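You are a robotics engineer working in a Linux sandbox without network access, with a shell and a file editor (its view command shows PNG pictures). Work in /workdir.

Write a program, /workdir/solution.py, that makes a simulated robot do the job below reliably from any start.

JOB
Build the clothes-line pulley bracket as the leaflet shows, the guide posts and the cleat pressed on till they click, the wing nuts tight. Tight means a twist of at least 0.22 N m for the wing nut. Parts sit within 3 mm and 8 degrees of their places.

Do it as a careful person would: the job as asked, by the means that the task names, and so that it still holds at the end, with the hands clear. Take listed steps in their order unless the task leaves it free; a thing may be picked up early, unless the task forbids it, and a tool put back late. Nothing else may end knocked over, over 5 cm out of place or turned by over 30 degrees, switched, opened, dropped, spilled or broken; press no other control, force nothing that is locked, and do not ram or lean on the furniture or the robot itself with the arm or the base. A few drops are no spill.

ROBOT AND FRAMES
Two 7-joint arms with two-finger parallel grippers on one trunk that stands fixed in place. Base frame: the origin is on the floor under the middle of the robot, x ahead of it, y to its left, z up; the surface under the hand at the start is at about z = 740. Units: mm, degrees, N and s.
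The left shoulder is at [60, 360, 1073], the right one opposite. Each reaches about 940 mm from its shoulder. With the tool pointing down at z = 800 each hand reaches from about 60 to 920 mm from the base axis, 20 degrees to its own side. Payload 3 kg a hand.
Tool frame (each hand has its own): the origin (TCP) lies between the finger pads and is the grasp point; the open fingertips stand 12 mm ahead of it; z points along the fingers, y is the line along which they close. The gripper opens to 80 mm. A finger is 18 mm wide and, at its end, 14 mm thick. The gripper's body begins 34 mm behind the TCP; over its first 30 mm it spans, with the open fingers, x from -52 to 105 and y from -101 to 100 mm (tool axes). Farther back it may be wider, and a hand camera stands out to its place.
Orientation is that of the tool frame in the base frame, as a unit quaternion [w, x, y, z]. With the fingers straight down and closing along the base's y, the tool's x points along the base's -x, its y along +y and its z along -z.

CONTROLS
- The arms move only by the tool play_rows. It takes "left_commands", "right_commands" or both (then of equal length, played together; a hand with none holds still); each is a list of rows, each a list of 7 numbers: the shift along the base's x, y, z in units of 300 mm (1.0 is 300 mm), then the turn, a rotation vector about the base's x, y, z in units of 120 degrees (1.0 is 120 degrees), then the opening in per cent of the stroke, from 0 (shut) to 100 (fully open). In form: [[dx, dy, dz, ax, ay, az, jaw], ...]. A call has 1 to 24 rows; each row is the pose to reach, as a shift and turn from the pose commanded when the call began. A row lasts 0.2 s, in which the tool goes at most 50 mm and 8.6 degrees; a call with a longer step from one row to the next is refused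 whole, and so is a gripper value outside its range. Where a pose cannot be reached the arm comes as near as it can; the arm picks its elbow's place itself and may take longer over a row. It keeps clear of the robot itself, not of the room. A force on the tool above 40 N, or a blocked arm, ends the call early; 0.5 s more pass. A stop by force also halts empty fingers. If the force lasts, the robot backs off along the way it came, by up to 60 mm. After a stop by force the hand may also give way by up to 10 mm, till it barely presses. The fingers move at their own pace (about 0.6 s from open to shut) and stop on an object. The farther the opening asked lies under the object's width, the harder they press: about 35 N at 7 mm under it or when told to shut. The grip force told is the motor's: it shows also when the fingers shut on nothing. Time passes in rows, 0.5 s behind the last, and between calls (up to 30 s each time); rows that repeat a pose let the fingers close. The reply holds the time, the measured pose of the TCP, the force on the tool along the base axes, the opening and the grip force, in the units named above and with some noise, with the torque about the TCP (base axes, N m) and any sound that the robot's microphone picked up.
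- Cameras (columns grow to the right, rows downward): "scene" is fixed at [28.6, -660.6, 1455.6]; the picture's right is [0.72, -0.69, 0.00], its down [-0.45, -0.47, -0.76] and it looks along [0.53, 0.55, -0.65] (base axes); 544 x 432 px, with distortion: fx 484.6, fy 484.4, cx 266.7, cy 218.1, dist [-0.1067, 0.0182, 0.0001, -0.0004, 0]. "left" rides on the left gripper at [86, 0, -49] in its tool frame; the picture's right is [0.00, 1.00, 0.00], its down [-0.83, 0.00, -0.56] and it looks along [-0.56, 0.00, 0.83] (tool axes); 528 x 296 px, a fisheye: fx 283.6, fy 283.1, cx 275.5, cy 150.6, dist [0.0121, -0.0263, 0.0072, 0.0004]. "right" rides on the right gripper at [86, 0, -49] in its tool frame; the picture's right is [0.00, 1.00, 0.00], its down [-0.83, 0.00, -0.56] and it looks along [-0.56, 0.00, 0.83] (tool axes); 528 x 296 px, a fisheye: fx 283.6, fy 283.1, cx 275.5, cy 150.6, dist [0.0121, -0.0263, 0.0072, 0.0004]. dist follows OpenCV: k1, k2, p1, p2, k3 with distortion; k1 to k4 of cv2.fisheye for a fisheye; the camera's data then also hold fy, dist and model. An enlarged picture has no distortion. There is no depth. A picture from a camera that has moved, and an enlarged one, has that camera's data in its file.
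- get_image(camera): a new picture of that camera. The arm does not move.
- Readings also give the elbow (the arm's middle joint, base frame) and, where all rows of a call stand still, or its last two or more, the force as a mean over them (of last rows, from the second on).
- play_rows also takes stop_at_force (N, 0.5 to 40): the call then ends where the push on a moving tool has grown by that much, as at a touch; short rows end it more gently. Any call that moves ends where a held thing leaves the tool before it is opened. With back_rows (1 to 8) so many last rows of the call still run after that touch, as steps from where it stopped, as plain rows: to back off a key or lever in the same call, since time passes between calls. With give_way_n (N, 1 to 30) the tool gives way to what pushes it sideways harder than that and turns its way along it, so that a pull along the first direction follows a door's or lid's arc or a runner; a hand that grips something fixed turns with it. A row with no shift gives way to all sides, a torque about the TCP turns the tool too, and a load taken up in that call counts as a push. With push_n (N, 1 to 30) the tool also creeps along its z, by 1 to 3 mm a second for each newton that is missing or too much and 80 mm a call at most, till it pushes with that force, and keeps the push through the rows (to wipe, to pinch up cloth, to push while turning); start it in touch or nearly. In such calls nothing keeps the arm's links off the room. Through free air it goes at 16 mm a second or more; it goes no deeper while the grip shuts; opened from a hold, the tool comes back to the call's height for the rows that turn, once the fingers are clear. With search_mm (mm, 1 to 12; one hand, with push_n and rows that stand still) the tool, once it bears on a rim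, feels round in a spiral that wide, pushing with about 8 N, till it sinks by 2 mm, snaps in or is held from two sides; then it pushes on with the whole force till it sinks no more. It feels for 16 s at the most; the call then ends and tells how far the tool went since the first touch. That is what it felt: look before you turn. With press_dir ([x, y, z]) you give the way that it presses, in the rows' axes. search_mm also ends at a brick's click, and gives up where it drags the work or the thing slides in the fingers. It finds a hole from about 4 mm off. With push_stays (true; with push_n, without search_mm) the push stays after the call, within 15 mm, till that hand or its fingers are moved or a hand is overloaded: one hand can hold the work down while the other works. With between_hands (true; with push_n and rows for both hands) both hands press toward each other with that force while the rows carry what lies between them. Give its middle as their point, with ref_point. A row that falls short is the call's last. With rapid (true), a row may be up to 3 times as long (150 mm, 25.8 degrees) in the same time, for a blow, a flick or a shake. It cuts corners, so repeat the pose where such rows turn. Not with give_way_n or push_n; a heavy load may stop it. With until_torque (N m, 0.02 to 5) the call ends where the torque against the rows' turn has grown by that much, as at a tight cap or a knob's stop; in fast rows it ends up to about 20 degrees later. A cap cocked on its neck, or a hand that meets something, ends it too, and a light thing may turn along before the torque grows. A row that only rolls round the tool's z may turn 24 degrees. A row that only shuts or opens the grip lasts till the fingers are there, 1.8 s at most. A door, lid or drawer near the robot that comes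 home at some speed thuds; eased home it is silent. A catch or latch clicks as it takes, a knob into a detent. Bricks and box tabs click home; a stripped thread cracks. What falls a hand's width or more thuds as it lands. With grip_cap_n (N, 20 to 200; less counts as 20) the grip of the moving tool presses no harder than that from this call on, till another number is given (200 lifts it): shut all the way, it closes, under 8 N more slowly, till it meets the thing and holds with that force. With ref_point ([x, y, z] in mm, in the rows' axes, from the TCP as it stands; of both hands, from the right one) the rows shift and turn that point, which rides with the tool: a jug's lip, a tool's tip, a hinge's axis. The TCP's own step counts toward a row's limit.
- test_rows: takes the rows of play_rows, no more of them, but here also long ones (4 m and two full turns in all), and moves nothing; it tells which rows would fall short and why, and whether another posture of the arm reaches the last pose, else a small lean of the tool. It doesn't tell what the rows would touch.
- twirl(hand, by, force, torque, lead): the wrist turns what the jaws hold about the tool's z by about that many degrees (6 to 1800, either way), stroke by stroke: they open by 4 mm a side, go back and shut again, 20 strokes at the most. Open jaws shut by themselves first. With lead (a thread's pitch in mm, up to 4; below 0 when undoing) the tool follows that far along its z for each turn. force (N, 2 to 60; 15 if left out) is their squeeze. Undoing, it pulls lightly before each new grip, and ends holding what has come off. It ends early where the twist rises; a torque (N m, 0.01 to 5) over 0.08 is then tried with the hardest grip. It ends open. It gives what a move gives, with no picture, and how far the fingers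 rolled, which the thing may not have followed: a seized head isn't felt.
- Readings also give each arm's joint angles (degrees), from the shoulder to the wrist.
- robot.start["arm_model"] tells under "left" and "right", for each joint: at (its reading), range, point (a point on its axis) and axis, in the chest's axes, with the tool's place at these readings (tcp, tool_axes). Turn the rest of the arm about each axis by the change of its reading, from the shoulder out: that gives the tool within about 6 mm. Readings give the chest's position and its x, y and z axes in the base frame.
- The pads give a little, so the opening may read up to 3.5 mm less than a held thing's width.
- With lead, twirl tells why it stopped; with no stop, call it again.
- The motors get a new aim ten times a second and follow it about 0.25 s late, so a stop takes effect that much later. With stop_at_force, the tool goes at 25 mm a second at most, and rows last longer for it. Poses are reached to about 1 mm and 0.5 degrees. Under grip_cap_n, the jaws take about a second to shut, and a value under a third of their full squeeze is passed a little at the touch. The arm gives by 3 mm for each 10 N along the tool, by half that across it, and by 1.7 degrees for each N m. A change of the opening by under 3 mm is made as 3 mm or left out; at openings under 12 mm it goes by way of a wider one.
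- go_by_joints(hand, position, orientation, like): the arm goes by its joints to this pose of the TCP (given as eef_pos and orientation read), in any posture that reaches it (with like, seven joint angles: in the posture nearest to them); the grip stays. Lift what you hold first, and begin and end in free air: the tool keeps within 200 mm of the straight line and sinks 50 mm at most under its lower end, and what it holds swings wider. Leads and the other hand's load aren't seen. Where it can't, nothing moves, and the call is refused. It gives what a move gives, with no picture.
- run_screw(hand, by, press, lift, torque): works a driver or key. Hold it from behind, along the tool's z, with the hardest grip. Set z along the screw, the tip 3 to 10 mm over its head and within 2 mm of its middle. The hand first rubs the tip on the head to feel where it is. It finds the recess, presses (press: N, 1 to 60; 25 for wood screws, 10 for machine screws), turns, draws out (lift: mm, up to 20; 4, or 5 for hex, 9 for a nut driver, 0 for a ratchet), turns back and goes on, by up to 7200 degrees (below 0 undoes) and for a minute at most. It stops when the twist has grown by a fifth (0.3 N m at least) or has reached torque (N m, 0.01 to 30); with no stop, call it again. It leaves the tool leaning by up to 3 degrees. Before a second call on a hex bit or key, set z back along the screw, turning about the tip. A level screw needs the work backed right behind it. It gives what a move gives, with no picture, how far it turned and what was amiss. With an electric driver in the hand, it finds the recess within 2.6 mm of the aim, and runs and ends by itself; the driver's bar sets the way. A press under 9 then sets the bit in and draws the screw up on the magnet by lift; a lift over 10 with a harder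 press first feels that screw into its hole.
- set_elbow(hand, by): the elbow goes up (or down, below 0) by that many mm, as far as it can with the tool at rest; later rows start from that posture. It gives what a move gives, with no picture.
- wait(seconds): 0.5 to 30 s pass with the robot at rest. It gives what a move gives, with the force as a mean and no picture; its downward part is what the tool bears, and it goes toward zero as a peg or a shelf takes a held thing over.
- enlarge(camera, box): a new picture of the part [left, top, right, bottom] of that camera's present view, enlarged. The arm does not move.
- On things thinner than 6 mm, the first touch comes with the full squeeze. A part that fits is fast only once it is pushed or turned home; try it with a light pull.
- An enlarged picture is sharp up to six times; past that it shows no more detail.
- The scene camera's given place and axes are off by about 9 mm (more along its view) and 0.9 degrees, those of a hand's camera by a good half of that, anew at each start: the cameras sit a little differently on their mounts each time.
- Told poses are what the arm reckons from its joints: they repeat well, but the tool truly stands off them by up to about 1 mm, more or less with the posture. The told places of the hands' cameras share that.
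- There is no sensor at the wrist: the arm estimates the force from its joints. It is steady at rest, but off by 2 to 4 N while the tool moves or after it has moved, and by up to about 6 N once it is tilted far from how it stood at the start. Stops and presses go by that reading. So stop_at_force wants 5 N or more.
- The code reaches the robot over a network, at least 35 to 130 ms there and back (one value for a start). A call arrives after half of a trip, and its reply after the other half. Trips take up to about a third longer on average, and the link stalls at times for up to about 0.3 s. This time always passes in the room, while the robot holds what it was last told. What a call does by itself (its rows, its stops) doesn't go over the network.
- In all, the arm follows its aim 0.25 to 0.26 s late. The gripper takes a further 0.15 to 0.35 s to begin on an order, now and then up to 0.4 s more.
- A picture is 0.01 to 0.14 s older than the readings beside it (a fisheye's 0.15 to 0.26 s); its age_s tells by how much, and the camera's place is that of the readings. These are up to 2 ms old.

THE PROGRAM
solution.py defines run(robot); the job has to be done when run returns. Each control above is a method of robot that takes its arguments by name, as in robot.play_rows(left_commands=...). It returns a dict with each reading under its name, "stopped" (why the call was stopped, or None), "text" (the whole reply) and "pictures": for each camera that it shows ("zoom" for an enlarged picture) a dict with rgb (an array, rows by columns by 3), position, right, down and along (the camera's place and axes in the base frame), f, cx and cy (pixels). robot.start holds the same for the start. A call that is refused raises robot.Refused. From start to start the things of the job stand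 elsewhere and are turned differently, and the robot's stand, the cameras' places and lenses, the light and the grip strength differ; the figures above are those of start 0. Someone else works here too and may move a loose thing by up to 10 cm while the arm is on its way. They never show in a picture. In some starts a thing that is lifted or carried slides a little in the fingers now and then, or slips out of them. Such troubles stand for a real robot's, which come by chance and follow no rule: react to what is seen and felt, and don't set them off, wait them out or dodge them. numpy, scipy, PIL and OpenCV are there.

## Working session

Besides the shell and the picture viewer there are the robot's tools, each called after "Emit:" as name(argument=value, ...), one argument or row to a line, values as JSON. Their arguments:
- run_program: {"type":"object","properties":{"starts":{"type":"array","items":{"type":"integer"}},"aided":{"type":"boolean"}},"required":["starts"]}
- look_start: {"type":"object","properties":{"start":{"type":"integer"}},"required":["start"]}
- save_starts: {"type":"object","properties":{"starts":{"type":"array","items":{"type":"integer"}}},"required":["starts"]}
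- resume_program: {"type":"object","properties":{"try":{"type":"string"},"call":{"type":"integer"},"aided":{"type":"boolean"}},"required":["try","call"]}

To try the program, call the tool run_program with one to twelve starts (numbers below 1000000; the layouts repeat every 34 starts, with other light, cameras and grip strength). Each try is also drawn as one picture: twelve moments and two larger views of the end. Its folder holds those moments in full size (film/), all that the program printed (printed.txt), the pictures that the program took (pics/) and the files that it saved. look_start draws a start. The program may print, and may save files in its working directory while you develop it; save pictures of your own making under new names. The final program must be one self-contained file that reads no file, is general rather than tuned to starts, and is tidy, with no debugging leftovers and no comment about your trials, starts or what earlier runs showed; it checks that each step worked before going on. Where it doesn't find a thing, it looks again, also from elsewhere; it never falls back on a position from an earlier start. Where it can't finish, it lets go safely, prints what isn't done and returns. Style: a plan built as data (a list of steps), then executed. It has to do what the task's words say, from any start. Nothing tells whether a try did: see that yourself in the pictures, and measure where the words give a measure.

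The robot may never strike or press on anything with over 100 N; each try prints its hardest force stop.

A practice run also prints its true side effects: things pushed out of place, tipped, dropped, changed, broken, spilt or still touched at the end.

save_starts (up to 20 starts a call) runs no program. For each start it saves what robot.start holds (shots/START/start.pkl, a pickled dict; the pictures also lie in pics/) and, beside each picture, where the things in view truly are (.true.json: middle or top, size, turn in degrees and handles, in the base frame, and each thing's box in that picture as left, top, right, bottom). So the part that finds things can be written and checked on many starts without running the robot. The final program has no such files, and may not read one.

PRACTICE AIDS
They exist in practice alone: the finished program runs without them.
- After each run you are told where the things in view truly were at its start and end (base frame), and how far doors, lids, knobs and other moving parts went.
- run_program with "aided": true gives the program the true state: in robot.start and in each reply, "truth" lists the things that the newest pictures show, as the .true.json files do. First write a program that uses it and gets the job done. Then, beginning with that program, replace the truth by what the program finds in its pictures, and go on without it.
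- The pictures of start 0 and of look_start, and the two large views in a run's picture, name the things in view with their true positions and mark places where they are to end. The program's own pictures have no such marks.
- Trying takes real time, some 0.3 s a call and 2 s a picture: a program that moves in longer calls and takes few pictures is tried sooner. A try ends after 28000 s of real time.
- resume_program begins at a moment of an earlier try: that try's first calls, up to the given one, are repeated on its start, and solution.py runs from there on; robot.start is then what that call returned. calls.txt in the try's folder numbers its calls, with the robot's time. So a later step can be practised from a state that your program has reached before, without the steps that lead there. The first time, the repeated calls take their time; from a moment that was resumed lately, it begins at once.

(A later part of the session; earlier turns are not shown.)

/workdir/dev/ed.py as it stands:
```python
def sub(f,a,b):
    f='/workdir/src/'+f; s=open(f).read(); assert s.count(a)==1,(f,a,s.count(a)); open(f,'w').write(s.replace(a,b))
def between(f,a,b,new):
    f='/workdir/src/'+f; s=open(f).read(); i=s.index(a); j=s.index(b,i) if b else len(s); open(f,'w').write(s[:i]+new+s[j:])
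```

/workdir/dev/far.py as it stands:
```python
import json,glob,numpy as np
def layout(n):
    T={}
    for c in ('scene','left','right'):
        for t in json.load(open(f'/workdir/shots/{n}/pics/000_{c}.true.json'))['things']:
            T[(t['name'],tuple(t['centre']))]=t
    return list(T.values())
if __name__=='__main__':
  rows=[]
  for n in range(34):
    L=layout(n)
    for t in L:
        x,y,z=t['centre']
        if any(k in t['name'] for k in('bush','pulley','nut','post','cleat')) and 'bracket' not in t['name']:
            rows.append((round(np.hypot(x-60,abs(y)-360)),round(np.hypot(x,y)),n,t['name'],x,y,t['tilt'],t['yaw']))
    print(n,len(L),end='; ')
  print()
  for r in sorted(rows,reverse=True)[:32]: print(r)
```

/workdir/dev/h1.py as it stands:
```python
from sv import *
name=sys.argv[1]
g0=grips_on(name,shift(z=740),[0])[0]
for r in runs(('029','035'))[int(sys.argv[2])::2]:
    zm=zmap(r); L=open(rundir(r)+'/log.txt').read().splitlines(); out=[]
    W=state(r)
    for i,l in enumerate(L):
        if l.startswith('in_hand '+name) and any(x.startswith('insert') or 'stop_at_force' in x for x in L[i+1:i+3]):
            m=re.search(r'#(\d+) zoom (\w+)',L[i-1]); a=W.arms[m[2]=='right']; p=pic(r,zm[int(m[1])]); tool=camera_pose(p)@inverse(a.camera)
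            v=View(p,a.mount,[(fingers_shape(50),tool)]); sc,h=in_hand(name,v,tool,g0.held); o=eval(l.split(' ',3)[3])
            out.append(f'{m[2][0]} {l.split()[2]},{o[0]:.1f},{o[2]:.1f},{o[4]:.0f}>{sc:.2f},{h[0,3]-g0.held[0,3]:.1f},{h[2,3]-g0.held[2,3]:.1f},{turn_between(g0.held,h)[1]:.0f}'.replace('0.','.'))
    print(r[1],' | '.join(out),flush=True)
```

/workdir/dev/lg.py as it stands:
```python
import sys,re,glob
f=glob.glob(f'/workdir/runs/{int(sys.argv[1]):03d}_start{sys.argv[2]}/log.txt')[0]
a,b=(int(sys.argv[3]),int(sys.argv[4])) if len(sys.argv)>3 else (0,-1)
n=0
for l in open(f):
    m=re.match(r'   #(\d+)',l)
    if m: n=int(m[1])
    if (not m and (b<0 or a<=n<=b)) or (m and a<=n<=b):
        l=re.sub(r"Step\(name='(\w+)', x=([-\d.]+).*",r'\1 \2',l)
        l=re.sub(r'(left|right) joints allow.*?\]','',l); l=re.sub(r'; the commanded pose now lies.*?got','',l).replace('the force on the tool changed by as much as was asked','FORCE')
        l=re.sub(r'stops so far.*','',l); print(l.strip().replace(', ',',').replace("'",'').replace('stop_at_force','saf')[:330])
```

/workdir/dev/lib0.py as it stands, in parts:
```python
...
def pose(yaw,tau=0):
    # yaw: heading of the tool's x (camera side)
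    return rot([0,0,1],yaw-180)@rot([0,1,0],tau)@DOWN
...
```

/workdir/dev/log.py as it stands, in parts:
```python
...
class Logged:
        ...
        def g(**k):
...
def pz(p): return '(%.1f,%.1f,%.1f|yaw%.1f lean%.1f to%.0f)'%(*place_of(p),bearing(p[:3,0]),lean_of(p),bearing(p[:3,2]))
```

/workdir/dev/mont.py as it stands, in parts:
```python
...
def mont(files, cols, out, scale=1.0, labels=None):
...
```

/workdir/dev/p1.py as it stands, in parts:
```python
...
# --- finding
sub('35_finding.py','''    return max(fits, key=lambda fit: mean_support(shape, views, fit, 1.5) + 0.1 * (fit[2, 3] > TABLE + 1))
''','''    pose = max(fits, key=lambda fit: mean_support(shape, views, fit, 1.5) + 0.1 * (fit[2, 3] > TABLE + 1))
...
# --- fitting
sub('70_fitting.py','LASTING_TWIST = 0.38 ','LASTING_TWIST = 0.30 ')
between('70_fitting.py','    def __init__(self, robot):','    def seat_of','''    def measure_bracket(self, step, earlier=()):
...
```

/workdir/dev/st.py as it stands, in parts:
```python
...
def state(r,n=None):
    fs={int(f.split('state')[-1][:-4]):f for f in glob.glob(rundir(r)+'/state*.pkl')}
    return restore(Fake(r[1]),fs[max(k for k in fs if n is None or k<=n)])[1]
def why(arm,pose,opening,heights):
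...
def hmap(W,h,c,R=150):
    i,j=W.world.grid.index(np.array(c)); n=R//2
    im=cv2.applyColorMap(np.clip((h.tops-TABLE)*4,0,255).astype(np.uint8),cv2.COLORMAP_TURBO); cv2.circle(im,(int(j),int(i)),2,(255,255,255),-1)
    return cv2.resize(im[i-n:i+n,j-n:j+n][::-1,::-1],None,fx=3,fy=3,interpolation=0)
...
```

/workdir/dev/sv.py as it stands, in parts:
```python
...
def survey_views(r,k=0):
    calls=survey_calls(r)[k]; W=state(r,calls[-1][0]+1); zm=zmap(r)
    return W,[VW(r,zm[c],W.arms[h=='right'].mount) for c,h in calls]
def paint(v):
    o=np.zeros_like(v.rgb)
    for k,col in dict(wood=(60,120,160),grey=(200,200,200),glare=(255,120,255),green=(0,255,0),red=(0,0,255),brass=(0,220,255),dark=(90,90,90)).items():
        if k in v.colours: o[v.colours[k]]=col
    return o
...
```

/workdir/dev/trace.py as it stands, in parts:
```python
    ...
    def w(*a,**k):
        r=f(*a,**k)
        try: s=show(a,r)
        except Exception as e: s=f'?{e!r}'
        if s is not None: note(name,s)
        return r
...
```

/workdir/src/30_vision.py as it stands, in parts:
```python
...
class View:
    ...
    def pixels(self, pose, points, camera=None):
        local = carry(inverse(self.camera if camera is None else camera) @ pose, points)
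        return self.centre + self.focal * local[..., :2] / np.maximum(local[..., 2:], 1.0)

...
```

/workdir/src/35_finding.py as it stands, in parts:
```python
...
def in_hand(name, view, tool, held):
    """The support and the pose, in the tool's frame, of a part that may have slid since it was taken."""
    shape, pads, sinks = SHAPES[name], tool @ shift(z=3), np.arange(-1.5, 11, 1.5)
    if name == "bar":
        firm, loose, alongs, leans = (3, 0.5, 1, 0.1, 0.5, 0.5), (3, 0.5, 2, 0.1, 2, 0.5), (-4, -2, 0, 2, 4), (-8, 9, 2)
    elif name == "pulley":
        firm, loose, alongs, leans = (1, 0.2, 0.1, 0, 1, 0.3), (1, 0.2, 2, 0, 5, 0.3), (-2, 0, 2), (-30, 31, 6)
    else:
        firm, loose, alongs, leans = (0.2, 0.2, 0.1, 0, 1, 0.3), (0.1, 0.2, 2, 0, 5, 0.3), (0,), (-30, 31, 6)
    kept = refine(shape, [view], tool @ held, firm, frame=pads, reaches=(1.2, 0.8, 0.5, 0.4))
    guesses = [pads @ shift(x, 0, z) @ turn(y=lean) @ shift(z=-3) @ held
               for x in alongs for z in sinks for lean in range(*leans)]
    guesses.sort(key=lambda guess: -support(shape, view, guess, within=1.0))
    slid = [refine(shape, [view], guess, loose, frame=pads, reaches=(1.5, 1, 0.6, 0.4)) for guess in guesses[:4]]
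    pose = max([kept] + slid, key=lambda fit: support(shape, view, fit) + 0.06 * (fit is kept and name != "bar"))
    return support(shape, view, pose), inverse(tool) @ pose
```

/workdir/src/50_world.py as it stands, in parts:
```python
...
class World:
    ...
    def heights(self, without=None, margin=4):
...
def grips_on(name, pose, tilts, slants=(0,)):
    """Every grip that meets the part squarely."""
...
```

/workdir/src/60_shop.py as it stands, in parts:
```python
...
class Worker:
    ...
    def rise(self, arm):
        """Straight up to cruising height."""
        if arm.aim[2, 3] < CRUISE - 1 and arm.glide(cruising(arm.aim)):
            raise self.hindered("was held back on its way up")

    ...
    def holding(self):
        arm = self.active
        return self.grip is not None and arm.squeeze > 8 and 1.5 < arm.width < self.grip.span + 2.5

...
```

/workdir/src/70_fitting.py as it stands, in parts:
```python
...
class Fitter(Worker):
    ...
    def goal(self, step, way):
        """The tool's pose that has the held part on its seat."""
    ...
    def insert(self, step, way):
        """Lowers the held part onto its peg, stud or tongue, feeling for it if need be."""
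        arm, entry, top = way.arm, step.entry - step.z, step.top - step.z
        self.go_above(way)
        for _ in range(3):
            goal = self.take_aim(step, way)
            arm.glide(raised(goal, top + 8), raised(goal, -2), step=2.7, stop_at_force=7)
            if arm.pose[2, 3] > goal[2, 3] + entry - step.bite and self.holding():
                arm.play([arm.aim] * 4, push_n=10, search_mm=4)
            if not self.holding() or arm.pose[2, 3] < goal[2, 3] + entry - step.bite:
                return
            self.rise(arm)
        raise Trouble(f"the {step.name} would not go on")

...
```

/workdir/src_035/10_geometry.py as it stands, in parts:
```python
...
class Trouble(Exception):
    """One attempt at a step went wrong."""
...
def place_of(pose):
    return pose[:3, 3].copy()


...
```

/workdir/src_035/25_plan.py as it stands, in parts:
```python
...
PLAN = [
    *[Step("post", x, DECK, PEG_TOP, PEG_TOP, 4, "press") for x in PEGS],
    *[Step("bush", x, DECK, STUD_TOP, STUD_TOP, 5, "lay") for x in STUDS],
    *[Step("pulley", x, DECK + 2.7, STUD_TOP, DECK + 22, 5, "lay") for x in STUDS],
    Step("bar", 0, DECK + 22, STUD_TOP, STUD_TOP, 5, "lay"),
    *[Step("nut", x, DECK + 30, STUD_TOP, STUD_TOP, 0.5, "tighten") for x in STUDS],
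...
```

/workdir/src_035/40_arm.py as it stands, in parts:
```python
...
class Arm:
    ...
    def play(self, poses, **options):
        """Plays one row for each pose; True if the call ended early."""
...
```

```bash
cd /workdir/dev; python3 - <<'E'
from ed import *
between('35_finding.py','    if name == "bar":\n        firm, loose','    kept = refine','''    firm, loose, alongs, leans = (0.2, 0.2, 0.1, 0, 1, 0.3), (0.1, 0.2, 2, 0, 5, 0.3), (0,), (-30, 31, 6)
    if name == "pulley":
        loose, alongs = (1, *loose[1:]), (-2, 0, 2)
    if name == "bar":
        firm, loose, alongs, leans = (3, 0.5, 1, 0.1, 0.5, 0.5), (3, 0.5, 2, 0.1, 2, 0.5), (-4, -2, 0, 2, 4), (-8, 9, 2)
''')
between('70_fitting.py','            if arm.pose[2, 3] > goal[2, 3] + entry','            self.rise(arm)\n        raise Trouble(f"the {step.name} would not','''            surely_on, last_rim = goal[2, 3] + entry - step.bite, math.inf
            while self.holding() and surely_on < arm.pose[2, 3] < last_rim - 4:
                last_rim = arm.pose[2, 3]
                arm.play([arm.aim] * 4, push_n=10, search_mm=4)
            if not self.holding() or arm.pose[2, 3] < surely_on:
                return
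''')
sub('70_fitting.py','feeling for it if need be."""','feeling for the way at each rim that it meets."""')
E
sed -n '/def insert/,/would not go on/p' ../src/70_fitting.py; cat mk.sh; (python3 h1.py pulley 0 | grep "^127\|^129\|^136\|^118"); cd ..; bash dev/mk.sh dev/log.py dev/trace.py; awk 'length>120' src/*
```

```text
    def insert(self, step, way):
        """Lowers the held part onto its peg, stud or tongue, feeling for the way at each rim that it meets."""
        arm, entry, top = way.arm, step.entry - step.z, step.top - step.z
        self.go_above(way)
        for _ in range(3):
            goal = self.take_aim(step, way)
            arm.glide(raised(goal, top + 8), raised(goal, -2), step=2.7, stop_at_force=7)
            surely_on, last_rim = goal[2, 3] + entry - step.bite, math.inf
            while self.holding() and surely_on < arm.pose[2, 3] < last_rim - 4:
                last_rim = arm.pose[2, 3]
                arm.play([arm.aim] * 4, push_n=10, search_mm=4)
            if not self.holding() or arm.pose[2, 3] < surely_on:
                return
            self.rise(arm)
        raise Trouble(f"the {step.name} would not go on")
#!/bin/bash
# builds solution.py from src and an optional experiment file
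cd /workdir; cat src/*.py $@ > solution.py; python3 -m py_compile solution.py
118 l .88,.6,.2,1>.90,.5,.2,1 | l .78,.9,.2,2>.95,-1.5,1.6,1 | l .88,.4,.2,1>.90,.8,.3,1 | l .90,.8,.3,1>.97,-.9,1.2,1
127 l .91,.8,-1.3,4>.96,-.9,-.4,0 | l .90,-.9,-.3,0>.95,-.9,-.4,0 | l .86,.7,-1.9,4>.99,-1.0,-1.0,1 | l .92,.2,-2.4,2>.99,-.8,-1.0,1
129 l .93,.1,.7,1>.93,.3,.2,1 | l .89,.1,.4,1>.95,-2.0,.7,1 | l .92,.2,.2,1>.95,-2.8,1.5,0 | l .93,.3,9.5,1>.92,-.4,9.4,1
136 r .85,.2,.1,1>.98,.0,.1,1 | l .85,-.5,-.2,1>.95,-.5,-.2,1 | l .72,1.7,-.3,10>.93,-.4,-.2,1 | l .82,.3,-1.3,3>.96,-2.2,.6,1 | l .75,1.0,-1.9,6>.96,-2.3,.7,1 | l .86,-1.0,-.3,0>.96,-.1,.0,1 | l .85,-.9,-.3,1>.92,-.1,-.1,2
```

Emit:
run_program(
  starts=[147,164,181,198,192,188,199,176],
)

```text
start 147: the program ran to its end; ended at 2506 s after 1782 calls; force stops 5, the hardest at 48 N; side effects: none; picture: runs/036_start147/film.png
truly, at the start (base frame, mm): pulley bracket arm middle [645.0, 1.0, 771.0], turned -90.0 degrees; keeper bar middle [748.0, -10.0, 758.0], turned -91.0 degrees; flanged bush middle [742.0, -222.0, 751.0], turned -4.0 degrees; line pulley middle [593.0, 336.0, 748.0], turned 122.0 degrees; flanged bush middle [878.0, -275.0, 751.0], turned -100.0 degrees; line pulley middle [846.0, 270.0, 748.0], turned -128.0 degrees; flanged bush middle [520.0, -371.0, 751.0], turned 41.0 degrees; line pulley middle [941.0, 419.0, 748.0], turned 147.0 degrees; flanged bush middle [729.0, -303.0, 751.0], turned -42.0 degrees; line pulley middle [827.0, 28.0, 748.0], turned 67.0 degrees; wing nut middle [802.0, -341.0, 748.0], turned -38.0 degrees; wing nut middle [502.0, -82.0, 748.0], turned 154.0 degrees; wing nut middle [655.0, -236.0, 748.0], turned 161.0 degrees; wing nut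 middle [749.0, -362.0, 748.0], turned -71.0 degrees; guide post middle [836.0, 206.0, 747.0], turned -86.0 degrees; guide post middle [546.0, 87.0, 747.0], turned -100.0 degrees
truly, at the end (base frame, mm): pulley bracket arm middle [650.0, -1.0, 771.0], turned -93.0 degrees; keeper bar middle [650.0, -2.0, 786.0], turned -93.0 degrees; flanged bush middle [657.0, 118.0, 771.0], turned 28.0 degrees; line pulley middle [653.0, 38.0, 771.0], turned 49.0 degrees; flanged bush middle [648.0, -42.0, 771.0], turned -68.0 degrees; line pulley middle [649.0, -42.0, 771.0], turned 155.0 degrees; flanged bush middle [643.0, -122.0, 771.0], turned 85.0 degrees; line pulley middle [644.0, -122.0, 771.0], turned 85.0 degrees; flanged bush middle [652.0, 38.0, 771.0], turned -46.0 degrees; line pulley middle [657.0, 118.0, 771.0], turned 21.0 degrees; wing nut middle [648.0, -42.0, 800.0], turned 43.0 degrees; wing nut middle [657.0, 118.0, 800.0], turned 50.0 degrees; wing nut middle [652.0, 38.0, 800.0], turned 46.0 degrees; wing nut middle [644.0, -122.0, 800.0], turned -120.0 degrees; guide post middle [650.0, -2.0, 771.0], turned -152.0 degrees; guide post middle [655.0, 78.0, 771.0], turned -143.0 degrees
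post at -80 mm: the post slipped out
post at -80 mm: the post has not clicked home
post at 80 mm: the post has not clicked home
bush at 40 mm: the bush slipped out
pulley at 120 mm: the pulley slipped out
nut at -40 mm: the nut slipped out
The pulley bracket is built.
1782 2506.3

start 164: the program ran to its end; ended at 2186 s after 1533 calls; force stops 1, the hardest at 43 N; side effects: none; picture: runs/036_start164/film.png
truly, at the start (base frame, mm): pulley bracket arm middle [590.0, 182.0, 771.0], turned -88.0 degrees; keeper bar middle [700.0, 150.0, 758.0], turned -90.0 degrees; flanged bush middle [790.0, 80.0, 751.0], turned 117.0 degrees; line pulley middle [908.0, 517.0, 748.0], turned 157.0 degrees; flanged bush middle [485.0, 14.0, 751.0], turned 4.0 degrees; line pulley middle [794.0, 534.0, 748.0], turned 33.0 degrees; flanged bush middle [793.0, -21.0, 751.0], turned -38.0 degrees; line pulley middle [461.0, 437.0, 748.0], turned 85.0 degrees; flanged bush middle [648.0, -97.0, 751.0], turned 59.0 degrees; line pulley middle [714.0, 589.0, 748.0], turned 84.0 degrees; wing nut middle [916.0, -199.0, 748.0], turned -118.0 degrees; wing nut middle [843.0, -77.0, 748.0], turned 131.0 degrees; wing nut middle [593.0, -70.0, 748.0], turned 9.0 degrees; wing nut middle [724.0, -138.0, 748.0], turned -4.0 degrees; guide post middle [768.0, 282.0, 747.0], turned 72.0 degrees; guide post middle [608.0, 578.0, 747.0], turned -159.0 degrees
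truly, at the end (base frame, mm): pulley bracket arm middle [591.0, 184.0, 771.0], turned -88.0 degrees; keeper bar middle [591.0, 183.0, 786.0], turned -88.0 degrees; flanged bush middle [587.0, 302.0, 771.0], turned 85.0 degrees; line pulley middle [596.0, 62.0, 771.0], turned -69.0 degrees; flanged bush middle [590.0, 222.0, 771.0], turned 2.0 degrees; line pulley middle [590.0, 222.0, 771.0], turned -58.0 degrees; flanged bush middle [593.0, 142.0, 771.0], turned -37.0 degrees; line pulley middle [587.0, 303.0, 771.0], turned -6.0 degrees; flanged bush middle [597.0, 62.0, 771.0], turned 73.0 degrees; line pulley middle [593.0, 143.0, 771.0], turned -6.0 degrees; wing nut middle [596.0, 63.0, 800.0], turned -126.0 degrees; wing nut middle [593.0, 143.0, 800.0], turned 55.0 degrees; wing nut middle [586.0, 303.0, 800.0], turned 110.0 degrees; wing nut middle [590.0, 223.0, 800.0], turned 91.0 degrees; guide post middle [588.0, 263.0, 771.0], turned -129.0 degrees; guide post middle [595.0, 103.0, 771.0], turned -149.0 degrees
bush at 40 mm: the fingers did not get the bush
nut at 120 mm: the nut slipped out
The pulley bracket is built.
1533 2185.4

start 181: the program ran to its end; ended at 2196 s after 1569 calls; force stops 0; side effects: none; picture: runs/036_start181/film.png
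truly, at the start (base frame, mm): pulley bracket arm middle [645.0, 1.0, 771.0], turned -90.0 degrees; keeper bar middle [748.0, -10.0, 758.0], turned -91.0 degrees; flanged bush middle [742.0, -222.0, 751.0], turned -4.0 degrees; line pulley middle [593.0, 336.0, 748.0], turned 122.0 degrees; flanged bush middle [878.0, -275.0, 751.0], turned -100.0 degrees; line pulley middle [846.0, 270.0, 748.0], turned -128.0 degrees; flanged bush middle [520.0, -371.0, 751.0], turned 41.0 degrees; line pulley middle [941.0, 419.0, 748.0], turned 147.0 degrees; flanged bush middle [729.0, -303.0, 751.0], turned -42.0 degrees; line pulley middle [827.0, 28.0, 748.0], turned 67.0 degrees; wing nut middle [802.0, -341.0, 748.0], turned -38.0 degrees; wing nut middle [502.0, -82.0, 748.0], turned 154.0 degrees; wing nut middle [655.0, -236.0, 748.0], turned 161.0 degrees; wing nut middle [749.0, -362.0, 748.0], turned -71.0 degrees; guide post middle [836.0, 206.0, 747.0], turned -86.0 degrees; guide post middle [546.0, 87.0, 747.0], turned -100.0 degrees
truly, at the end (base frame, mm): pulley bracket arm middle [643.0, 0.0, 771.0], turned -91.0 degrees; keeper bar middle [643.0, -1.0, 786.0], turned -91.0 degrees; flanged bush middle [642.0, -121.0, 771.0], turned 26.0 degrees; line pulley middle [643.0, 39.0, 771.0], turned 28.0 degrees; flanged bush middle [643.0, 39.0, 771.0], turned -55.0 degrees; line pulley middle [643.0, -41.0, 771.0], turned -176.0 degrees; flanged bush middle [643.0, -41.0, 771.0], turned 97.0 degrees; line pulley middle [642.0, -121.0, 771.0], turned -112.0 degrees; flanged bush middle [645.0, 119.0, 771.0], turned -28.0 degrees; line pulley middle [645.0, 119.0, 771.0], turned 26.0 degrees; wing nut middle [642.0, -41.0, 800.0], turned 43.0 degrees;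 wing nut middle [644.0, 119.0, 800.0], turned -100.0 degrees; wing nut middle [643.0, 39.0, 800.0], turned -131.0 degrees; wing nut middle [641.0, -121.0, 800.0], turned 35.0 degrees; guide post middle [642.0, -81.0, 771.0], turned -120.0 degrees; guide post middle [643.0, -1.0, 771.0], turned -110.0 degrees
pulley at 120 mm: the pulley slipped out
pulley at 120 mm: the pulley slipped out
nut at -40 mm: the nut slipped out
The pulley bracket is built.
1569 2195.4

start 198: the program ran to its end; ended at 617 s after 489 calls; force stops 0; side effects: none; picture: runs/036_start198/film.png
truly, at the start (base frame, mm): pulley bracket arm middle [590.0, 182.0, 771.0], turned -88.0 degrees; keeper bar middle [700.0, 150.0, 758.0], turned -90.0 degrees; flanged bush middle [790.0, 80.0, 751.0], turned 117.0 degrees; line pulley middle [908.0, 517.0, 748.0], turned 157.0 degrees; flanged bush middle [485.0, 14.0, 751.0], turned 4.0 degrees; line pulley middle [794.0, 534.0, 748.0], turned 33.0 degrees; flanged bush middle [793.0, -21.0, 751.0], turned -38.0 degrees; line pulley middle [461.0, 437.0, 748.0], turned 85.0 degrees; flanged bush middle [648.0, -97.0, 751.0], turned 59.0 degrees; line pulley middle [714.0, 589.0, 748.0], turned 84.0 degrees; wing nut middle [916.0, -199.0, 748.0], turned -118.0 degrees; wing nut middle [843.0, -77.0, 748.0], turned 131.0 degrees; wing nut middle [593.0, -70.0, 748.0], turned 9.0 degrees; wing nut middle [724.0, -138.0, 748.0], turned -4.0 degrees; guide post middle [768.0, 282.0, 747.0], turned 72.0 degrees; guide post middle [608.0, 578.0, 747.0], turned -159.0 degrees
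truly, at the end (base frame, mm): pulley bracket arm middle [590.0, 182.0, 771.0], turned -88.0 degrees; keeper bar middle [700.0, 150.0, 758.0], turned -90.0 degrees; flanged bush middle [586.0, 301.0, 771.0], turned 86.0 degrees; line pulley middle [908.0, 517.0, 748.0], turned 157.0 degrees; flanged bush middle [589.0, 220.0, 771.0], turned 4.0 degrees; line pulley middle [794.0, 534.0, 748.0], turned 33.0 degrees; flanged bush middle [793.0, -21.0, 751.0], turned -38.0 degrees; line pulley middle [461.0, 437.0, 748.0], turned 85.0 degrees; flanged bush middle [592.0, 141.0, 771.0], turned 104.0 degrees; line pulley middle [714.0, 589.0, 748.0], turned 84.0 degrees; wing nut middle [916.0, -199.0, 748.0], turned -118.0 degrees; wing nut middle [843.0, -77.0, 748.0], turned 131.0 degrees; wing nut middle [593.0, -70.0, 748.0], turned 9.0 degrees; wing nut middle [724.0, -138.0, 748.0], turned -4.0 degrees; guide post middle [587.0, 260.0, 771.0], turned -131.0 degrees; guide post middle [594.0, 101.0, 771.0], turned -121.0 degrees
bush at 120 mm: no hand reaches the bush's place
bush at 120 mm: no hand reaches the bush's place
bush at 120 mm: no hand reaches the bush's place
bush at 120 mm: no hand reaches the bush's place
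bush at 120 mm: no hand reaches the bush's place
bush at 120 mm: no hand reaches the bush's place
bush at 120 mm: no hand reaches the bush's place
bush at 120 mm: no hand reaches the bush's place
Not done: bush at 120 mm, pulley at -120 mm, pulley at -40 mm, pulley at 40 mm, pulley at 120 mm, bar at 0 mm, nut at -120 mm, nut at -40 mm, nut at 40 mm, nut at 120 mm, cleat at 176 mm
489 617.1

start 192: the program ran to its end; ended at 1833 s after 1371 calls; force stops 2, the hardest at 50 N; side effects: none; picture: runs/036_start192/film.png
truly, at the start (base frame, mm): pulley bracket arm middle [594.0, 119.0, 771.0], turned -89.0 degrees; keeper bar middle [699.0, 78.0, 758.0], turned -93.0 degrees; flanged bush middle [766.0, 47.0, 751.0], turned 142.0 degrees; line pulley middle [741.0, 530.0, 748.0], turned -65.0 degrees; flanged bush middle [435.0, -191.0, 751.0], turned 54.0 degrees; line pulley middle [486.0, 326.0, 748.0], turned -58.0 degrees; flanged bush middle [488.0, 58.0, 751.0], turned -23.0 degrees; line pulley middle [715.0, 338.0, 748.0], turned -135.0 degrees; flanged bush middle [673.0, -182.0, 751.0], turned -1.0 degrees; line pulley middle [710.0, 439.0, 748.0], turned -132.0 degrees; wing nut middle [781.0, -208.0, 748.0], turned -69.0 degrees; wing nut middle [452.0, -118.0, 748.0], turned 91.0 degrees; wing nut middle [697.0, -113.0, 748.0], turned -55.0 degrees; wing nut middle [633.0, -277.0, 748.0], turned 141.0 degrees; guide post middle [929.0, 415.0, 747.0], turned -41.0 degrees; guide post middle [542.0, 483.0, 747.0], turned -15.0 degrees
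truly, at the end (base frame, mm): pulley bracket arm middle [595.0, 116.0, 771.0], turned -90.0 degrees; keeper bar middle [595.0, 115.0, 786.0], turned -90.0 degrees; flanged bush middle [595.0, 155.0, 771.0], turned 128.0 degrees; line pulley middle [596.0, -5.0, 771.0], turned -167.0 degrees; flanged bush middle [595.0, -5.0, 771.0], turned 66.0 degrees; line pulley middle [594.0, 236.0, 771.0], turned -90.0 degrees; flanged bush middle [594.0, 235.0, 771.0], turned -42.0 degrees; line pulley middle [595.0, 156.0, 771.0], turned 164.0 degrees; flanged bush middle [595.0, 75.0, 771.0], turned 43.0 degrees; line pulley middle [595.0, 75.0, 771.0], turned 151.0 degrees; wing nut middle [594.0, 155.0, 800.0], turned 53.0 degrees; wing nut middle [594.0, 235.0, 800.0], turned -110.0 degrees; wing nut middle [595.0, -5.0, 800.0], turned 49.0 degrees; wing nut middle [595.0, 75.0, 800.0], turned 55.0 degrees; guide post middle [595.0, 35.0, 771.0], turned -163.0 degrees; guide post middle [594.0, 195.0, 771.0], turned -166.0 degrees
The pulley bracket is built.
1371 1833.0

start 188: the program ran to its end; ended at 2474 s after 1842 calls; force stops 2, the hardest at 51 N; side effects: none; picture: runs/036_start188/film.png
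truly, at the start (base frame, mm): pulley bracket arm middle [538.0, 117.0, 771.0], turned -89.0 degrees; keeper bar middle [645.0, 98.0, 758.0], turned -81.0 degrees; flanged bush middle [567.0, -161.0, 751.0], turned 97.0 degrees; line pulley middle [562.0, 425.0, 748.0], turned 17.0 degrees; flanged bush middle [718.0, -56.0, 751.0], turned 6.0 degrees; line pulley middle [919.0, 404.0, 748.0], turned -61.0 degrees; flanged bush middle [614.0, -177.0, 751.0], turned 32.0 degrees; line pulley middle [399.0, 255.0, 748.0], turned 21.0 degrees; flanged bush middle [711.0, -226.0, 751.0], turned -136.0 degrees; line pulley middle [826.0, 492.0, 748.0], turned 67.0 degrees; wing nut middle [662.0, -136.0, 748.0], turned 87.0 degrees; wing nut middle [438.0, 118.0, 748.0], turned -91.0 degrees; wing nut middle [442.0, -43.0, 748.0], turned -30.0 degrees; wing nut middle [580.0, -235.0, 748.0], turned 175.0 degrees; guide post middle [687.0, 302.0, 747.0], turned -81.0 degrees; guide post middle [622.0, 474.0, 747.0], turned 155.0 degrees
truly, at the end (base frame, mm): pulley bracket arm middle [532.0, 117.0, 771.0], turned -90.0 degrees; keeper bar middle [531.0, 116.0, 786.0], turned -90.0 degrees; flanged bush middle [531.0, -4.0, 771.0], turned 125.0 degrees; line pulley middle [532.0, 155.0, 771.0], turned -102.0 degrees; flanged bush middle [533.0, 236.0, 771.0], turned 21.0 degrees; line pulley middle [532.0, 77.0, 771.0], turned 76.0 degrees; flanged bush middle [532.0, 156.0, 771.0], turned 78.0 degrees; line pulley middle [533.0, 236.0, 771.0], turned 33.0 degrees; flanged bush middle [532.0, 76.0, 771.0], turned -89.0 degrees; line pulley middle [531.0, -4.0, 771.0], turned -31.0 degrees; wing nut middle [532.0, 156.0, 800.0], turned 53.0 degrees; wing nut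 middle [330.0, 213.0, 748.0], turned 61.0 degrees; wing nut middle [533.0, 236.0, 800.0], turned 70.0 degrees; wing nut middle [532.0, 76.0, 800.0], turned -100.0 degrees; guide post middle [532.0, 196.0, 771.0], turned -137.0 degrees; guide post middle [532.0, 116.0, 770.0], turned -162.0 degrees
post at 80 mm: a post is no longer where it was
nut at -120 mm: the nut slipped out
nut at 120 mm: the nut could not be made ready
nut at 120 mm: the nut slipped out
nut at 120 mm: the arm found no way
nut at 120 mm: the arm found no way
nut at 120 mm: the arm found no way
nut at 120 mm: the arm found no way
nut at 120 mm: the arm found no way
nut at 120 mm: the arm found no way
Not done: nut at 120 mm, cleat at 176 mm
1842 2474.3

start 199: the program ran to its end; ended at 1973 s after 1495 calls; force stops 0; side effects: none; picture: runs/036_start199/film.png
truly, at the start (base frame, mm): pulley bracket arm middle [481.0, 24.0, 771.0], turned -106.0 degrees; keeper bar middle [627.0, -12.0, 758.0], turned -88.0 degrees; flanged bush middle [607.0, -264.0, 751.0], turned -125.0 degrees; line pulley middle [759.0, 410.0, 748.0], turned 97.0 degrees; flanged bush middle [658.0, -293.0, 751.0], turned 100.0 degrees; line pulley middle [486.0, 393.0, 748.0], turned 65.0 degrees; flanged bush middle [722.0, -223.0, 751.0], turned 164.0 degrees; line pulley middle [570.0, 337.0, 748.0], turned -154.0 degrees; flanged bush middle [702.0, -122.0, 751.0], turned 82.0 degrees; line pulley middle [699.0, 149.0, 748.0], turned -121.0 degrees; wing nut middle [507.0, -335.0, 748.0], turned 22.0 degrees; wing nut middle [722.0, -363.0, 748.0], turned -115.0 degrees; wing nut middle [859.0, -367.0, 748.0], turned -170.0 degrees; wing nut middle [434.0, -259.0, 748.0], turned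 71.0 degrees; guide post middle [648.0, 242.0, 747.0], turned 83.0 degrees; guide post middle [690.0, -37.0, 747.0], turned 109.0 degrees
truly, at the end (base frame, mm): pulley bracket arm middle [475.0, 25.0, 771.0], turned -107.0 degrees; keeper bar middle [475.0, 24.0, 786.0], turned -107.0 degrees; flanged bush middle [487.0, 62.0, 771.0], turned -94.0 degrees; line pulley middle [441.0, -91.0, 771.0], turned 142.0 degrees; flanged bush middle [464.0, -15.0, 771.0], turned 129.0 degrees; line pulley middle [464.0, -15.0, 771.0], turned -16.0 degrees; flanged bush middle [441.0, -91.0, 771.0], turned -96.0 degrees; line pulley middle [487.0, 62.0, 771.0], turned 116.0 degrees; flanged bush middle [509.0, 139.0, 771.0], turned 113.0 degrees; line pulley middle [509.0, 139.0, 771.0], turned 164.0 degrees; wing nut middle [487.0, 62.0, 800.0], turned 58.0 degrees; wing nut middle [464.0, -14.0, 800.0], turned 50.0 degrees; wing nut middle [441.0, -91.0, 800.0], turned 43.0 degrees; wing nut middle [510.0, 139.0, 800.0], turned 64.0 degrees; guide post middle [498.0, 101.0, 771.0], turned -123.0 degrees; guide post middle [475.0, 24.0, 771.0], turned -90.0 degrees
bush at 40 mm: the bush slipped out
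pulley at 120 mm: the pulley slipped out
The pulley bracket is built.
1495 1972.9

start 176: the program ran to its end; ended at 1995 s after 1499 calls; force stops 4, the hardest at 54 N; side effects: none; picture: runs/036_start176/film.png
truly, at the start (base frame, mm): pulley bracket arm middle [448.0, 35.0, 771.0], turned -64.0 degrees; keeper bar middle [626.0, 44.0, 758.0], turned -89.0 degrees; flanged bush middle [657.0, -262.0, 751.0], turned 82.0 degrees; line pulley middle [726.0, 401.0, 748.0], turned -18.0 degrees; flanged bush middle [698.0, 56.0, 751.0], turned -127.0 degrees; line pulley middle [529.0, 300.0, 748.0], turned -139.0 degrees; flanged bush middle [695.0, -65.0, 751.0], turned 67.0 degrees; line pulley middle [634.0, 459.0, 748.0], turned 25.0 degrees; flanged bush middle [891.0, -147.0, 751.0], turned -85.0 degrees; line pulley middle [463.0, 469.0, 748.0], turned -155.0 degrees; wing nut middle [722.0, 148.0, 748.0], turned -94.0 degrees; wing nut middle [768.0, -279.0, 748.0], turned -3.0 degrees; wing nut middle [874.0, -249.0, 748.0], turned 5.0 degrees; wing nut middle [598.0, -261.0, 748.0], turned 39.0 degrees; guide post middle [607.0, 239.0, 747.0], turned 4.0 degrees; guide post middle [526.0, 430.0, 747.0], turned -159.0 degrees
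truly, at the end (base frame, mm): pulley bracket arm middle [450.0, 26.0, 771.0], turned -66.0 degrees; keeper bar middle [451.0, 24.0, 786.0], turned -66.0 degrees; flanged bush middle [467.0, -12.0, 771.0], turned 127.0 degrees; line pulley middle [467.0, -12.0, 771.0], turned -64.0 degrees; flanged bush middle [402.0, 134.0, 771.0], turned -82.0 degrees; line pulley middle [402.0, 135.0, 771.0], turned 174.0 degrees; flanged bush middle [434.0, 61.0, 771.0], turned 110.0 degrees; line pulley middle [498.0, -84.0, 771.0], turned -22.0 degrees; line pulley middle [434.0, 61.0, 771.0], turned 144.0 degrees; wing nut middle [402.0, 134.0, 800.0], turned -105.0 degrees; wing nut middle [466.0, -12.0, 800.0], turned 60.0 degrees; wing nut middle [499.0, -85.0, 800.0], turned 63.0 degrees; wing nut middle [434.0, 61.0, 800.0], turned -117.0 degrees; guide post middle [418.0, 98.0, 771.0], turned -32.0 degrees; guide post middle [483.0, -49.0, 771.0], turned -145.0 degrees; guide post middle [450.0, 25.0, 771.0], turned -147.0 degrees
post at 80 mm: the post has not clicked home
pulley at 120 mm: the fingers did not get the pulley
The pulley bracket is built.
1499 1994.7
```

```bash
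cd /workdir/dev; python3 lg.py 036 198 | grep -a "survey\|TROUBLE\|STEP" | cut -c1-330 | sed -n '1p;7,11p'; cat > h2.py <<'E'
from sv import *
r=(36,198); W=state(r); w=W.world; st=PLAN[6]; h=w.heights(); seat=w.bracket@st.seat
print(w.next_stands,pz(w.leaflet),pz(seat))
for a in W.arms: print(' '.join(why(a,g.pose,g.opening,h) for g in grips_on('bush',seat,[0])))
ims=[hmap(W,h,place_of(seat)[:2],264)]
_,vs=survey_views(r,1)
for k in range(8):
    px=vs[k].pixels(np.eye(4),place_of(seat))
    if (px>0).all() and (px<528).all(): ims+=[vs[k].rgb[:,:,::-1].copy(),paint(vs[k])]
mont([cv2.resize(i,(528,528)) for i in ims],3,'/workdir/a.png',.6)
E
python3 h2.py
```

```text
survey (588.3,179.4,740.0|yaw-87.7 lean0.0 to0) bar:1.00@698,148/0 pulley:0.96@460,436/0 cleat:0.87@654,-171/90 post:0.87@636,446/90 post:0.86@766,280/90 post:0.85@606,577/90 bush:0.84@788,79/0 pulley:0.84@713,587/0 bush:0.82@483,12/0 pulley:0.82@793,532/0 nut:0.79@726,-137/90 nut:0.77@593,-69/90 pulley:0.77@892,504/90 bush:0.77
STEP bush 40.0 call 309 t 392.1
STEP bush 120.0 call 340 t 430.4
TROUBLE 340 no hand reaches the bushs place
survey (589.0,179.5,740.0|yaw-87.6 lean0.5 to-100) bar:1.00@698,148/0 pulley:0.97@460,436/0 cleat:0.94@654,-172/90 pulley:0.93@713,587/0 pulley:0.90@793,532/0 pulley:0.88@906,514/0 nut:0.84@594,-69/90 nut:0.83@726,-137/90 bush:0.82@795,-19/0 nut:0.78@846,-76/90 nut:0.74@918,-198/90 nut:0.55@889,-549/120
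STEP bush 120.0 call 362 t 454.8
{-1: np.float64(615.0), 1: inf} (845.0,197.6,740.0|yaw-2.2 lean0.0 to0) (594.3,59.5,758.5|yaw-87.6 lean0.5 to-100)
gap-0 gap-0 gap-0 gap-0 gap-0 gap-0 gap-0 gap-0 gap-19 gap-19 gap-19 gap-19 gap-19 gap-19 gap-19 gap-19 gap-19 gap-19 gap-0 gap-0 gap-0 gap-0 gap-0 gap-0
gap-0 gap-0 gap-0 gap-0 gap-0 gap-0 gap-0 gap-0 gap-19 gap-19 gap-19 gap-19 gap-19 gap-19 gap-19 gap-19 gap-19 gap-19 gap-0 gap-0 gap-0 gap-0 gap-0 gap-0
```

View /workdir/a.png

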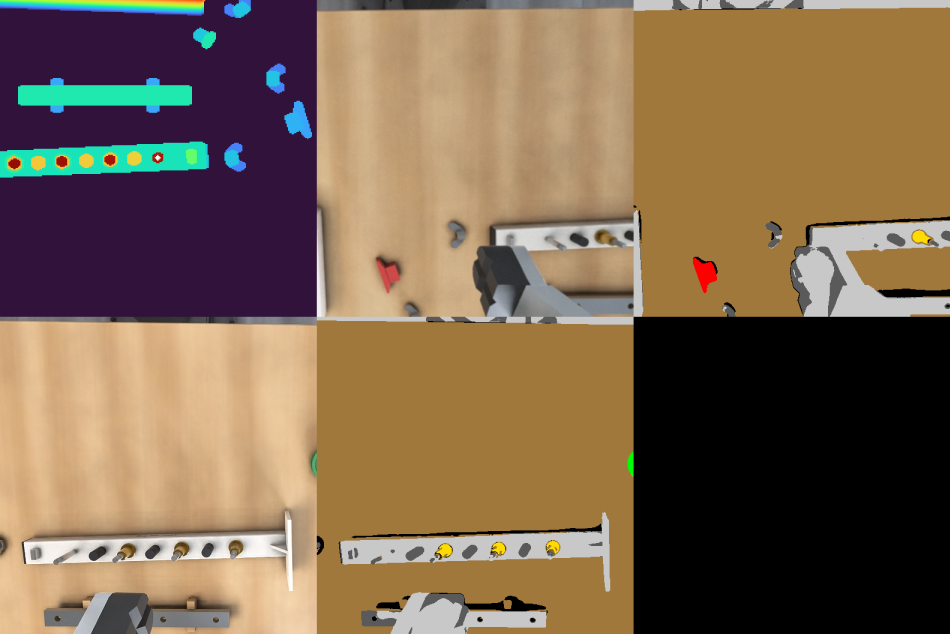

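```bash
cd /workdir/dev; for s in 198 164 188; do python3 lg.py 036 $s | grep -a "^measure_bracket" | head -42 | sed 's/.*,\(7[34][0-9.]*\)|.*lean\([0-9.]*\) to\([-0-9]*\))/\1\/\2/' | tr '\n' ' '; echo; done; python3 lg.py 036 188 | awk '/^STEP nut 120/{f=1} f' | grep -av "^#\|^measure_br" | cut -c1-170 | head -70
```

```text
740.1/0.0 740.7/0.1 740.6/0.1 740.6/0.1 740.3/0.2 740.2/0.3 740.2/0.4 740.0/0.4 740.8/0.3 741.1/0.2 741.0/0.2 741.0/0.1 741.0/0.0 740.5/0.1 741.0/0.1 740.7/0.1 740.6/0.1 740.7/0.1 740.4/0.2 740.3/0.4 740.5/0.5 
740.4/0.1 739.9/0.2 740.2/0.2 740.1/0.3 739.5/0.1 740.1/0.1 740.0/0.1 739.8/0.1 739.7/0.1 740.2/0.1 740.2/0.1 740.1/0.1 739.8/0.2 740.0/0.2 740.0/0.3 740.1/0.3 740.1/0.3 740.2/0.3 740.1/0.3 740.0/0.3 740.1/0.3 739.8/0.3 739.7/0.3 739.8/0.3 740.3/0.4 740.1/0.4 739.8/0.4 740.5/0.3 740.5/0.3 740.1/0.3 740.3/0.3 740.2/0.3 740.1/0.3 740.0/0.3 740.0/0.3 739.9/0.3 740.0/0.3 739.5/0.3 739.9/0.3 740.8/0.3 738.8/0.2 739.6/0.2 
740.4/0.1 740.6/0.1 740.7/0.1 740.7/0.1 740.1/0.1 740.8/0.2 740.4/0.2 740.4/0.1 740.4/0.1 740.5/0.2 740.1/0.2 740.2/0.2 740.5/0.2 739.6/0.1 739.9/0.1 740.2/0.1 740.2/0.1 740.1/0.1 740.1/0.1 740.1/0.1 740.1/0.1 740.1/0.1 740.1/0.1 740.2/0.1 740.2/0.1 739.7/0.0 739.9/0.0 739.5/0.0 740.5/0.0 740.8/0.0 740.7/0.0 740.4/0.0 740.3/0.0 740.5/0.0 740.2/0.0 740.1/0.0 740.1/0.0 741.0/0.1 741.1/0.1 741.1/0.1 741.2/0.1 739.5/0.1 
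STEP nut 120.0 call 1230 t 1583.3
measure nut True 0.86 (454.5,244.6,752.4|yaw-161.0 lean120.0 to109)
measure nut True 0.85 (453.8,243.8,752.4|yaw-161.1 lean120.0 to109)
pick right nut tilt -10 w=16.2
put (371.0,221.8,752.4|yaw-130.0 lean120.0 to140)
measure nut True 0.88 (366.8,224.4,752.4|yaw-126.2 lean120.0 to144)
measure nut True 0.92 (367.7,224.6,752.4|yaw-126.0 lean120.0 to144)
pick left nut tilt 45 w=38.6
put (347.9,199.3,752.4|yaw-120.0 lean120.0 to150)
measure nut True 0.87 (345.3,200.5,752.4|yaw-117.6 lean120.0 to152)
measure nut True 0.91 (346.0,200.0,752.4|yaw-119.9 lean120.0 to150)
pick left nut tilt 45 w=38.6
put (347.3,200.3,752.4|yaw-120.0 lean120.0 to150)
measure nut True 0.87 (344.6,200.4,752.4|yaw-119.6 lean120.0 to150)
measure nut True 0.90 (345.9,200.5,752.4|yaw-119.3 lean120.0 to151)
pick left nut tilt 45 w=38.6
put (348.2,199.3,752.4|yaw-120.0 lean120.0 to150)
measure nut True 0.87 (345.3,199.4,752.4|yaw-119.6 lean120.0 to150)
measure nut True 0.90 (346.5,199.8,752.4|yaw-119.3 lean120.0 to151)
pick left nut tilt 45 w=38.6
put (348.3,199.6,752.4|yaw-120.0 lean120.0 to150)
measure nut True 0.88 (345.9,200.7,752.4|yaw-117.0 lean120.0 to153)
measure nut True 0.91 (346.8,200.3,752.4|yaw-119.4 lean120.0 to151)
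pick left nut tilt 45 w=38.6
put (347.8,200.1,752.4|yaw-120.0 lean120.0 to150)
TROUBLE 1338 the nut could not be made ready
survey (532.2,116.3,740.0|yaw-90.5 lean1.2 to-175) cleat:0.94@744,-319/90 nut:0.81@338,205/120 nut:0.62@1012,531/0 nut:0.53@576,-660/0 nut:0.53@514,-656/0 nut:0.53@664,-6
STEP nut 120.0 call 1359 t 1786.2
measure nut True 0.86 (345.3,200.4,752.4|yaw-118.8 lean120.0 to151)
measure nut True 0.91 (346.2,200.9,752.4|yaw-118.2 lean120.0 to152)
pick left nut tilt 45 w=38.6
put (347.5,199.9,752.4|yaw-120.0 lean120.0 to150)
measure nut True 0.87 (344.6,199.9,752.4|yaw-119.9 lean120.0 to150)
measure nut True 0.91 (346.0,200.4,752.4|yaw-119.4 lean120.0 to151)
pick left nut tilt 45 w=38.6
put (347.5,199.4,752.4|yaw-120.0 lean120.0 to150)
measure nut True 0.89 (344.7,199.7,752.4|yaw-120.0 lean120.0 to150)
measure nut True 0.90 (346.0,200.0,752.4|yaw-119.8 lean120.0 to150)
pick left nut tilt 45 w=38.6
put (347.6,199.2,752.4|yaw-120.0 lean120.0 to150)
measure nut True 0.88 (344.7,199.5,752.4|yaw-119.3 lean120.0 to151)
measure nut True 0.91 (346.0,199.5,752.4|yaw-120.1 lean120.0 to150)
TROUBLE 1425 the nut slipped out
survey (532.2,116.2,740.0|yaw-90.5 lean1.2 to-175) nut:0.87@330,212/90 cleat:0.82@744,-319/90 nut:0.56@841,-599/120 nut:0.55@512,-657/0 nut:0.53@577,-662/0 nut:0.52@665,-
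STEP nut 120.0 call 1447 t 1925.5
measure nut True 0.89 (338.1,207.5,748.4|yaw-119.6 lean90.0 to150)
TROUBLE 1494 the arm found no way
survey (532.3,116.3,740.0|yaw-90.5 lean1.2 to-175) nut:0.90@330,213/90 cleat:0.67@743,-318/90 nut:0.61@1027,428/0 nut:0.61@1018,592/0
STEP nut 120.0 call 1515 t 2018.9
measure nut True 0.90 (338.2,207.6,748.4|yaw-119.2 lean90.0 to151)
TROUBLE 1563 the arm found no way
survey (532.3,116.2,740.0|yaw-90.4 lean1.2 to-175) cleat:0.90@744,-319/90 nut:0.86@330,213/90 nut:0.54@1010,557/0 nut:0.51@512,-655/90 nut:0.50@873,348/180
STEP nut 120.0 call 1584 t 2111.3
measure nut True 0.89 (338.3,207.4,748.4|yaw-119.8 lean90.0 to150)
TROUBLE 1634 the arm found no way
survey (532.3,116.3,740.0|yaw-90.4 lean1.2 to-175) cleat:0.92@744,-319/90 nut:0.85@330,213/90 nut:0.64@1012,530/0 nut:0.58@669,-661/0 nut:0.54@576,-660/0 nut:0.54@514,-65
STEP nut 120.0 call 1655 t 2207.2
measure nut True 0.90 (338.0,207.5,748.4|yaw-119.8 lean90.0 to150)
TROUBLE 1703 the arm found no way
survey (532.2,116.4,740.0|yaw-90.4 lean1.2 to-175) nut:0.87@330,213/90 cleat:0.84@744,-319/90 nut:0.55@576,-662/0 nut:0.54@837,-601/120 nut:0.53@513,-658/0 nut:0.52@660,-
STEP nut 120.0 call 1724 t 2299.9
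measure nut True 0.91 (338.0,207.5,748.4|yaw-119.6 lean90.0 to150)
TROUBLE 1772 the arm found no way
survey (532.1,116.4,740.0|yaw-90.5 lean1.2 to-175) nut:0.90@330,213/90 cleat:0.69@743,-319/90 nut:0.61@1012,581/0 nut:0.54@1017,425/0 nut:0.51@724,-506/180
STEP nut 120.0 call 1793 t 2396.6
measure nut True 0.91 (338.0,207.4,748.4|yaw-119.8 lean90.0 to150)
TROUBLE 1841 the arm found no way
```

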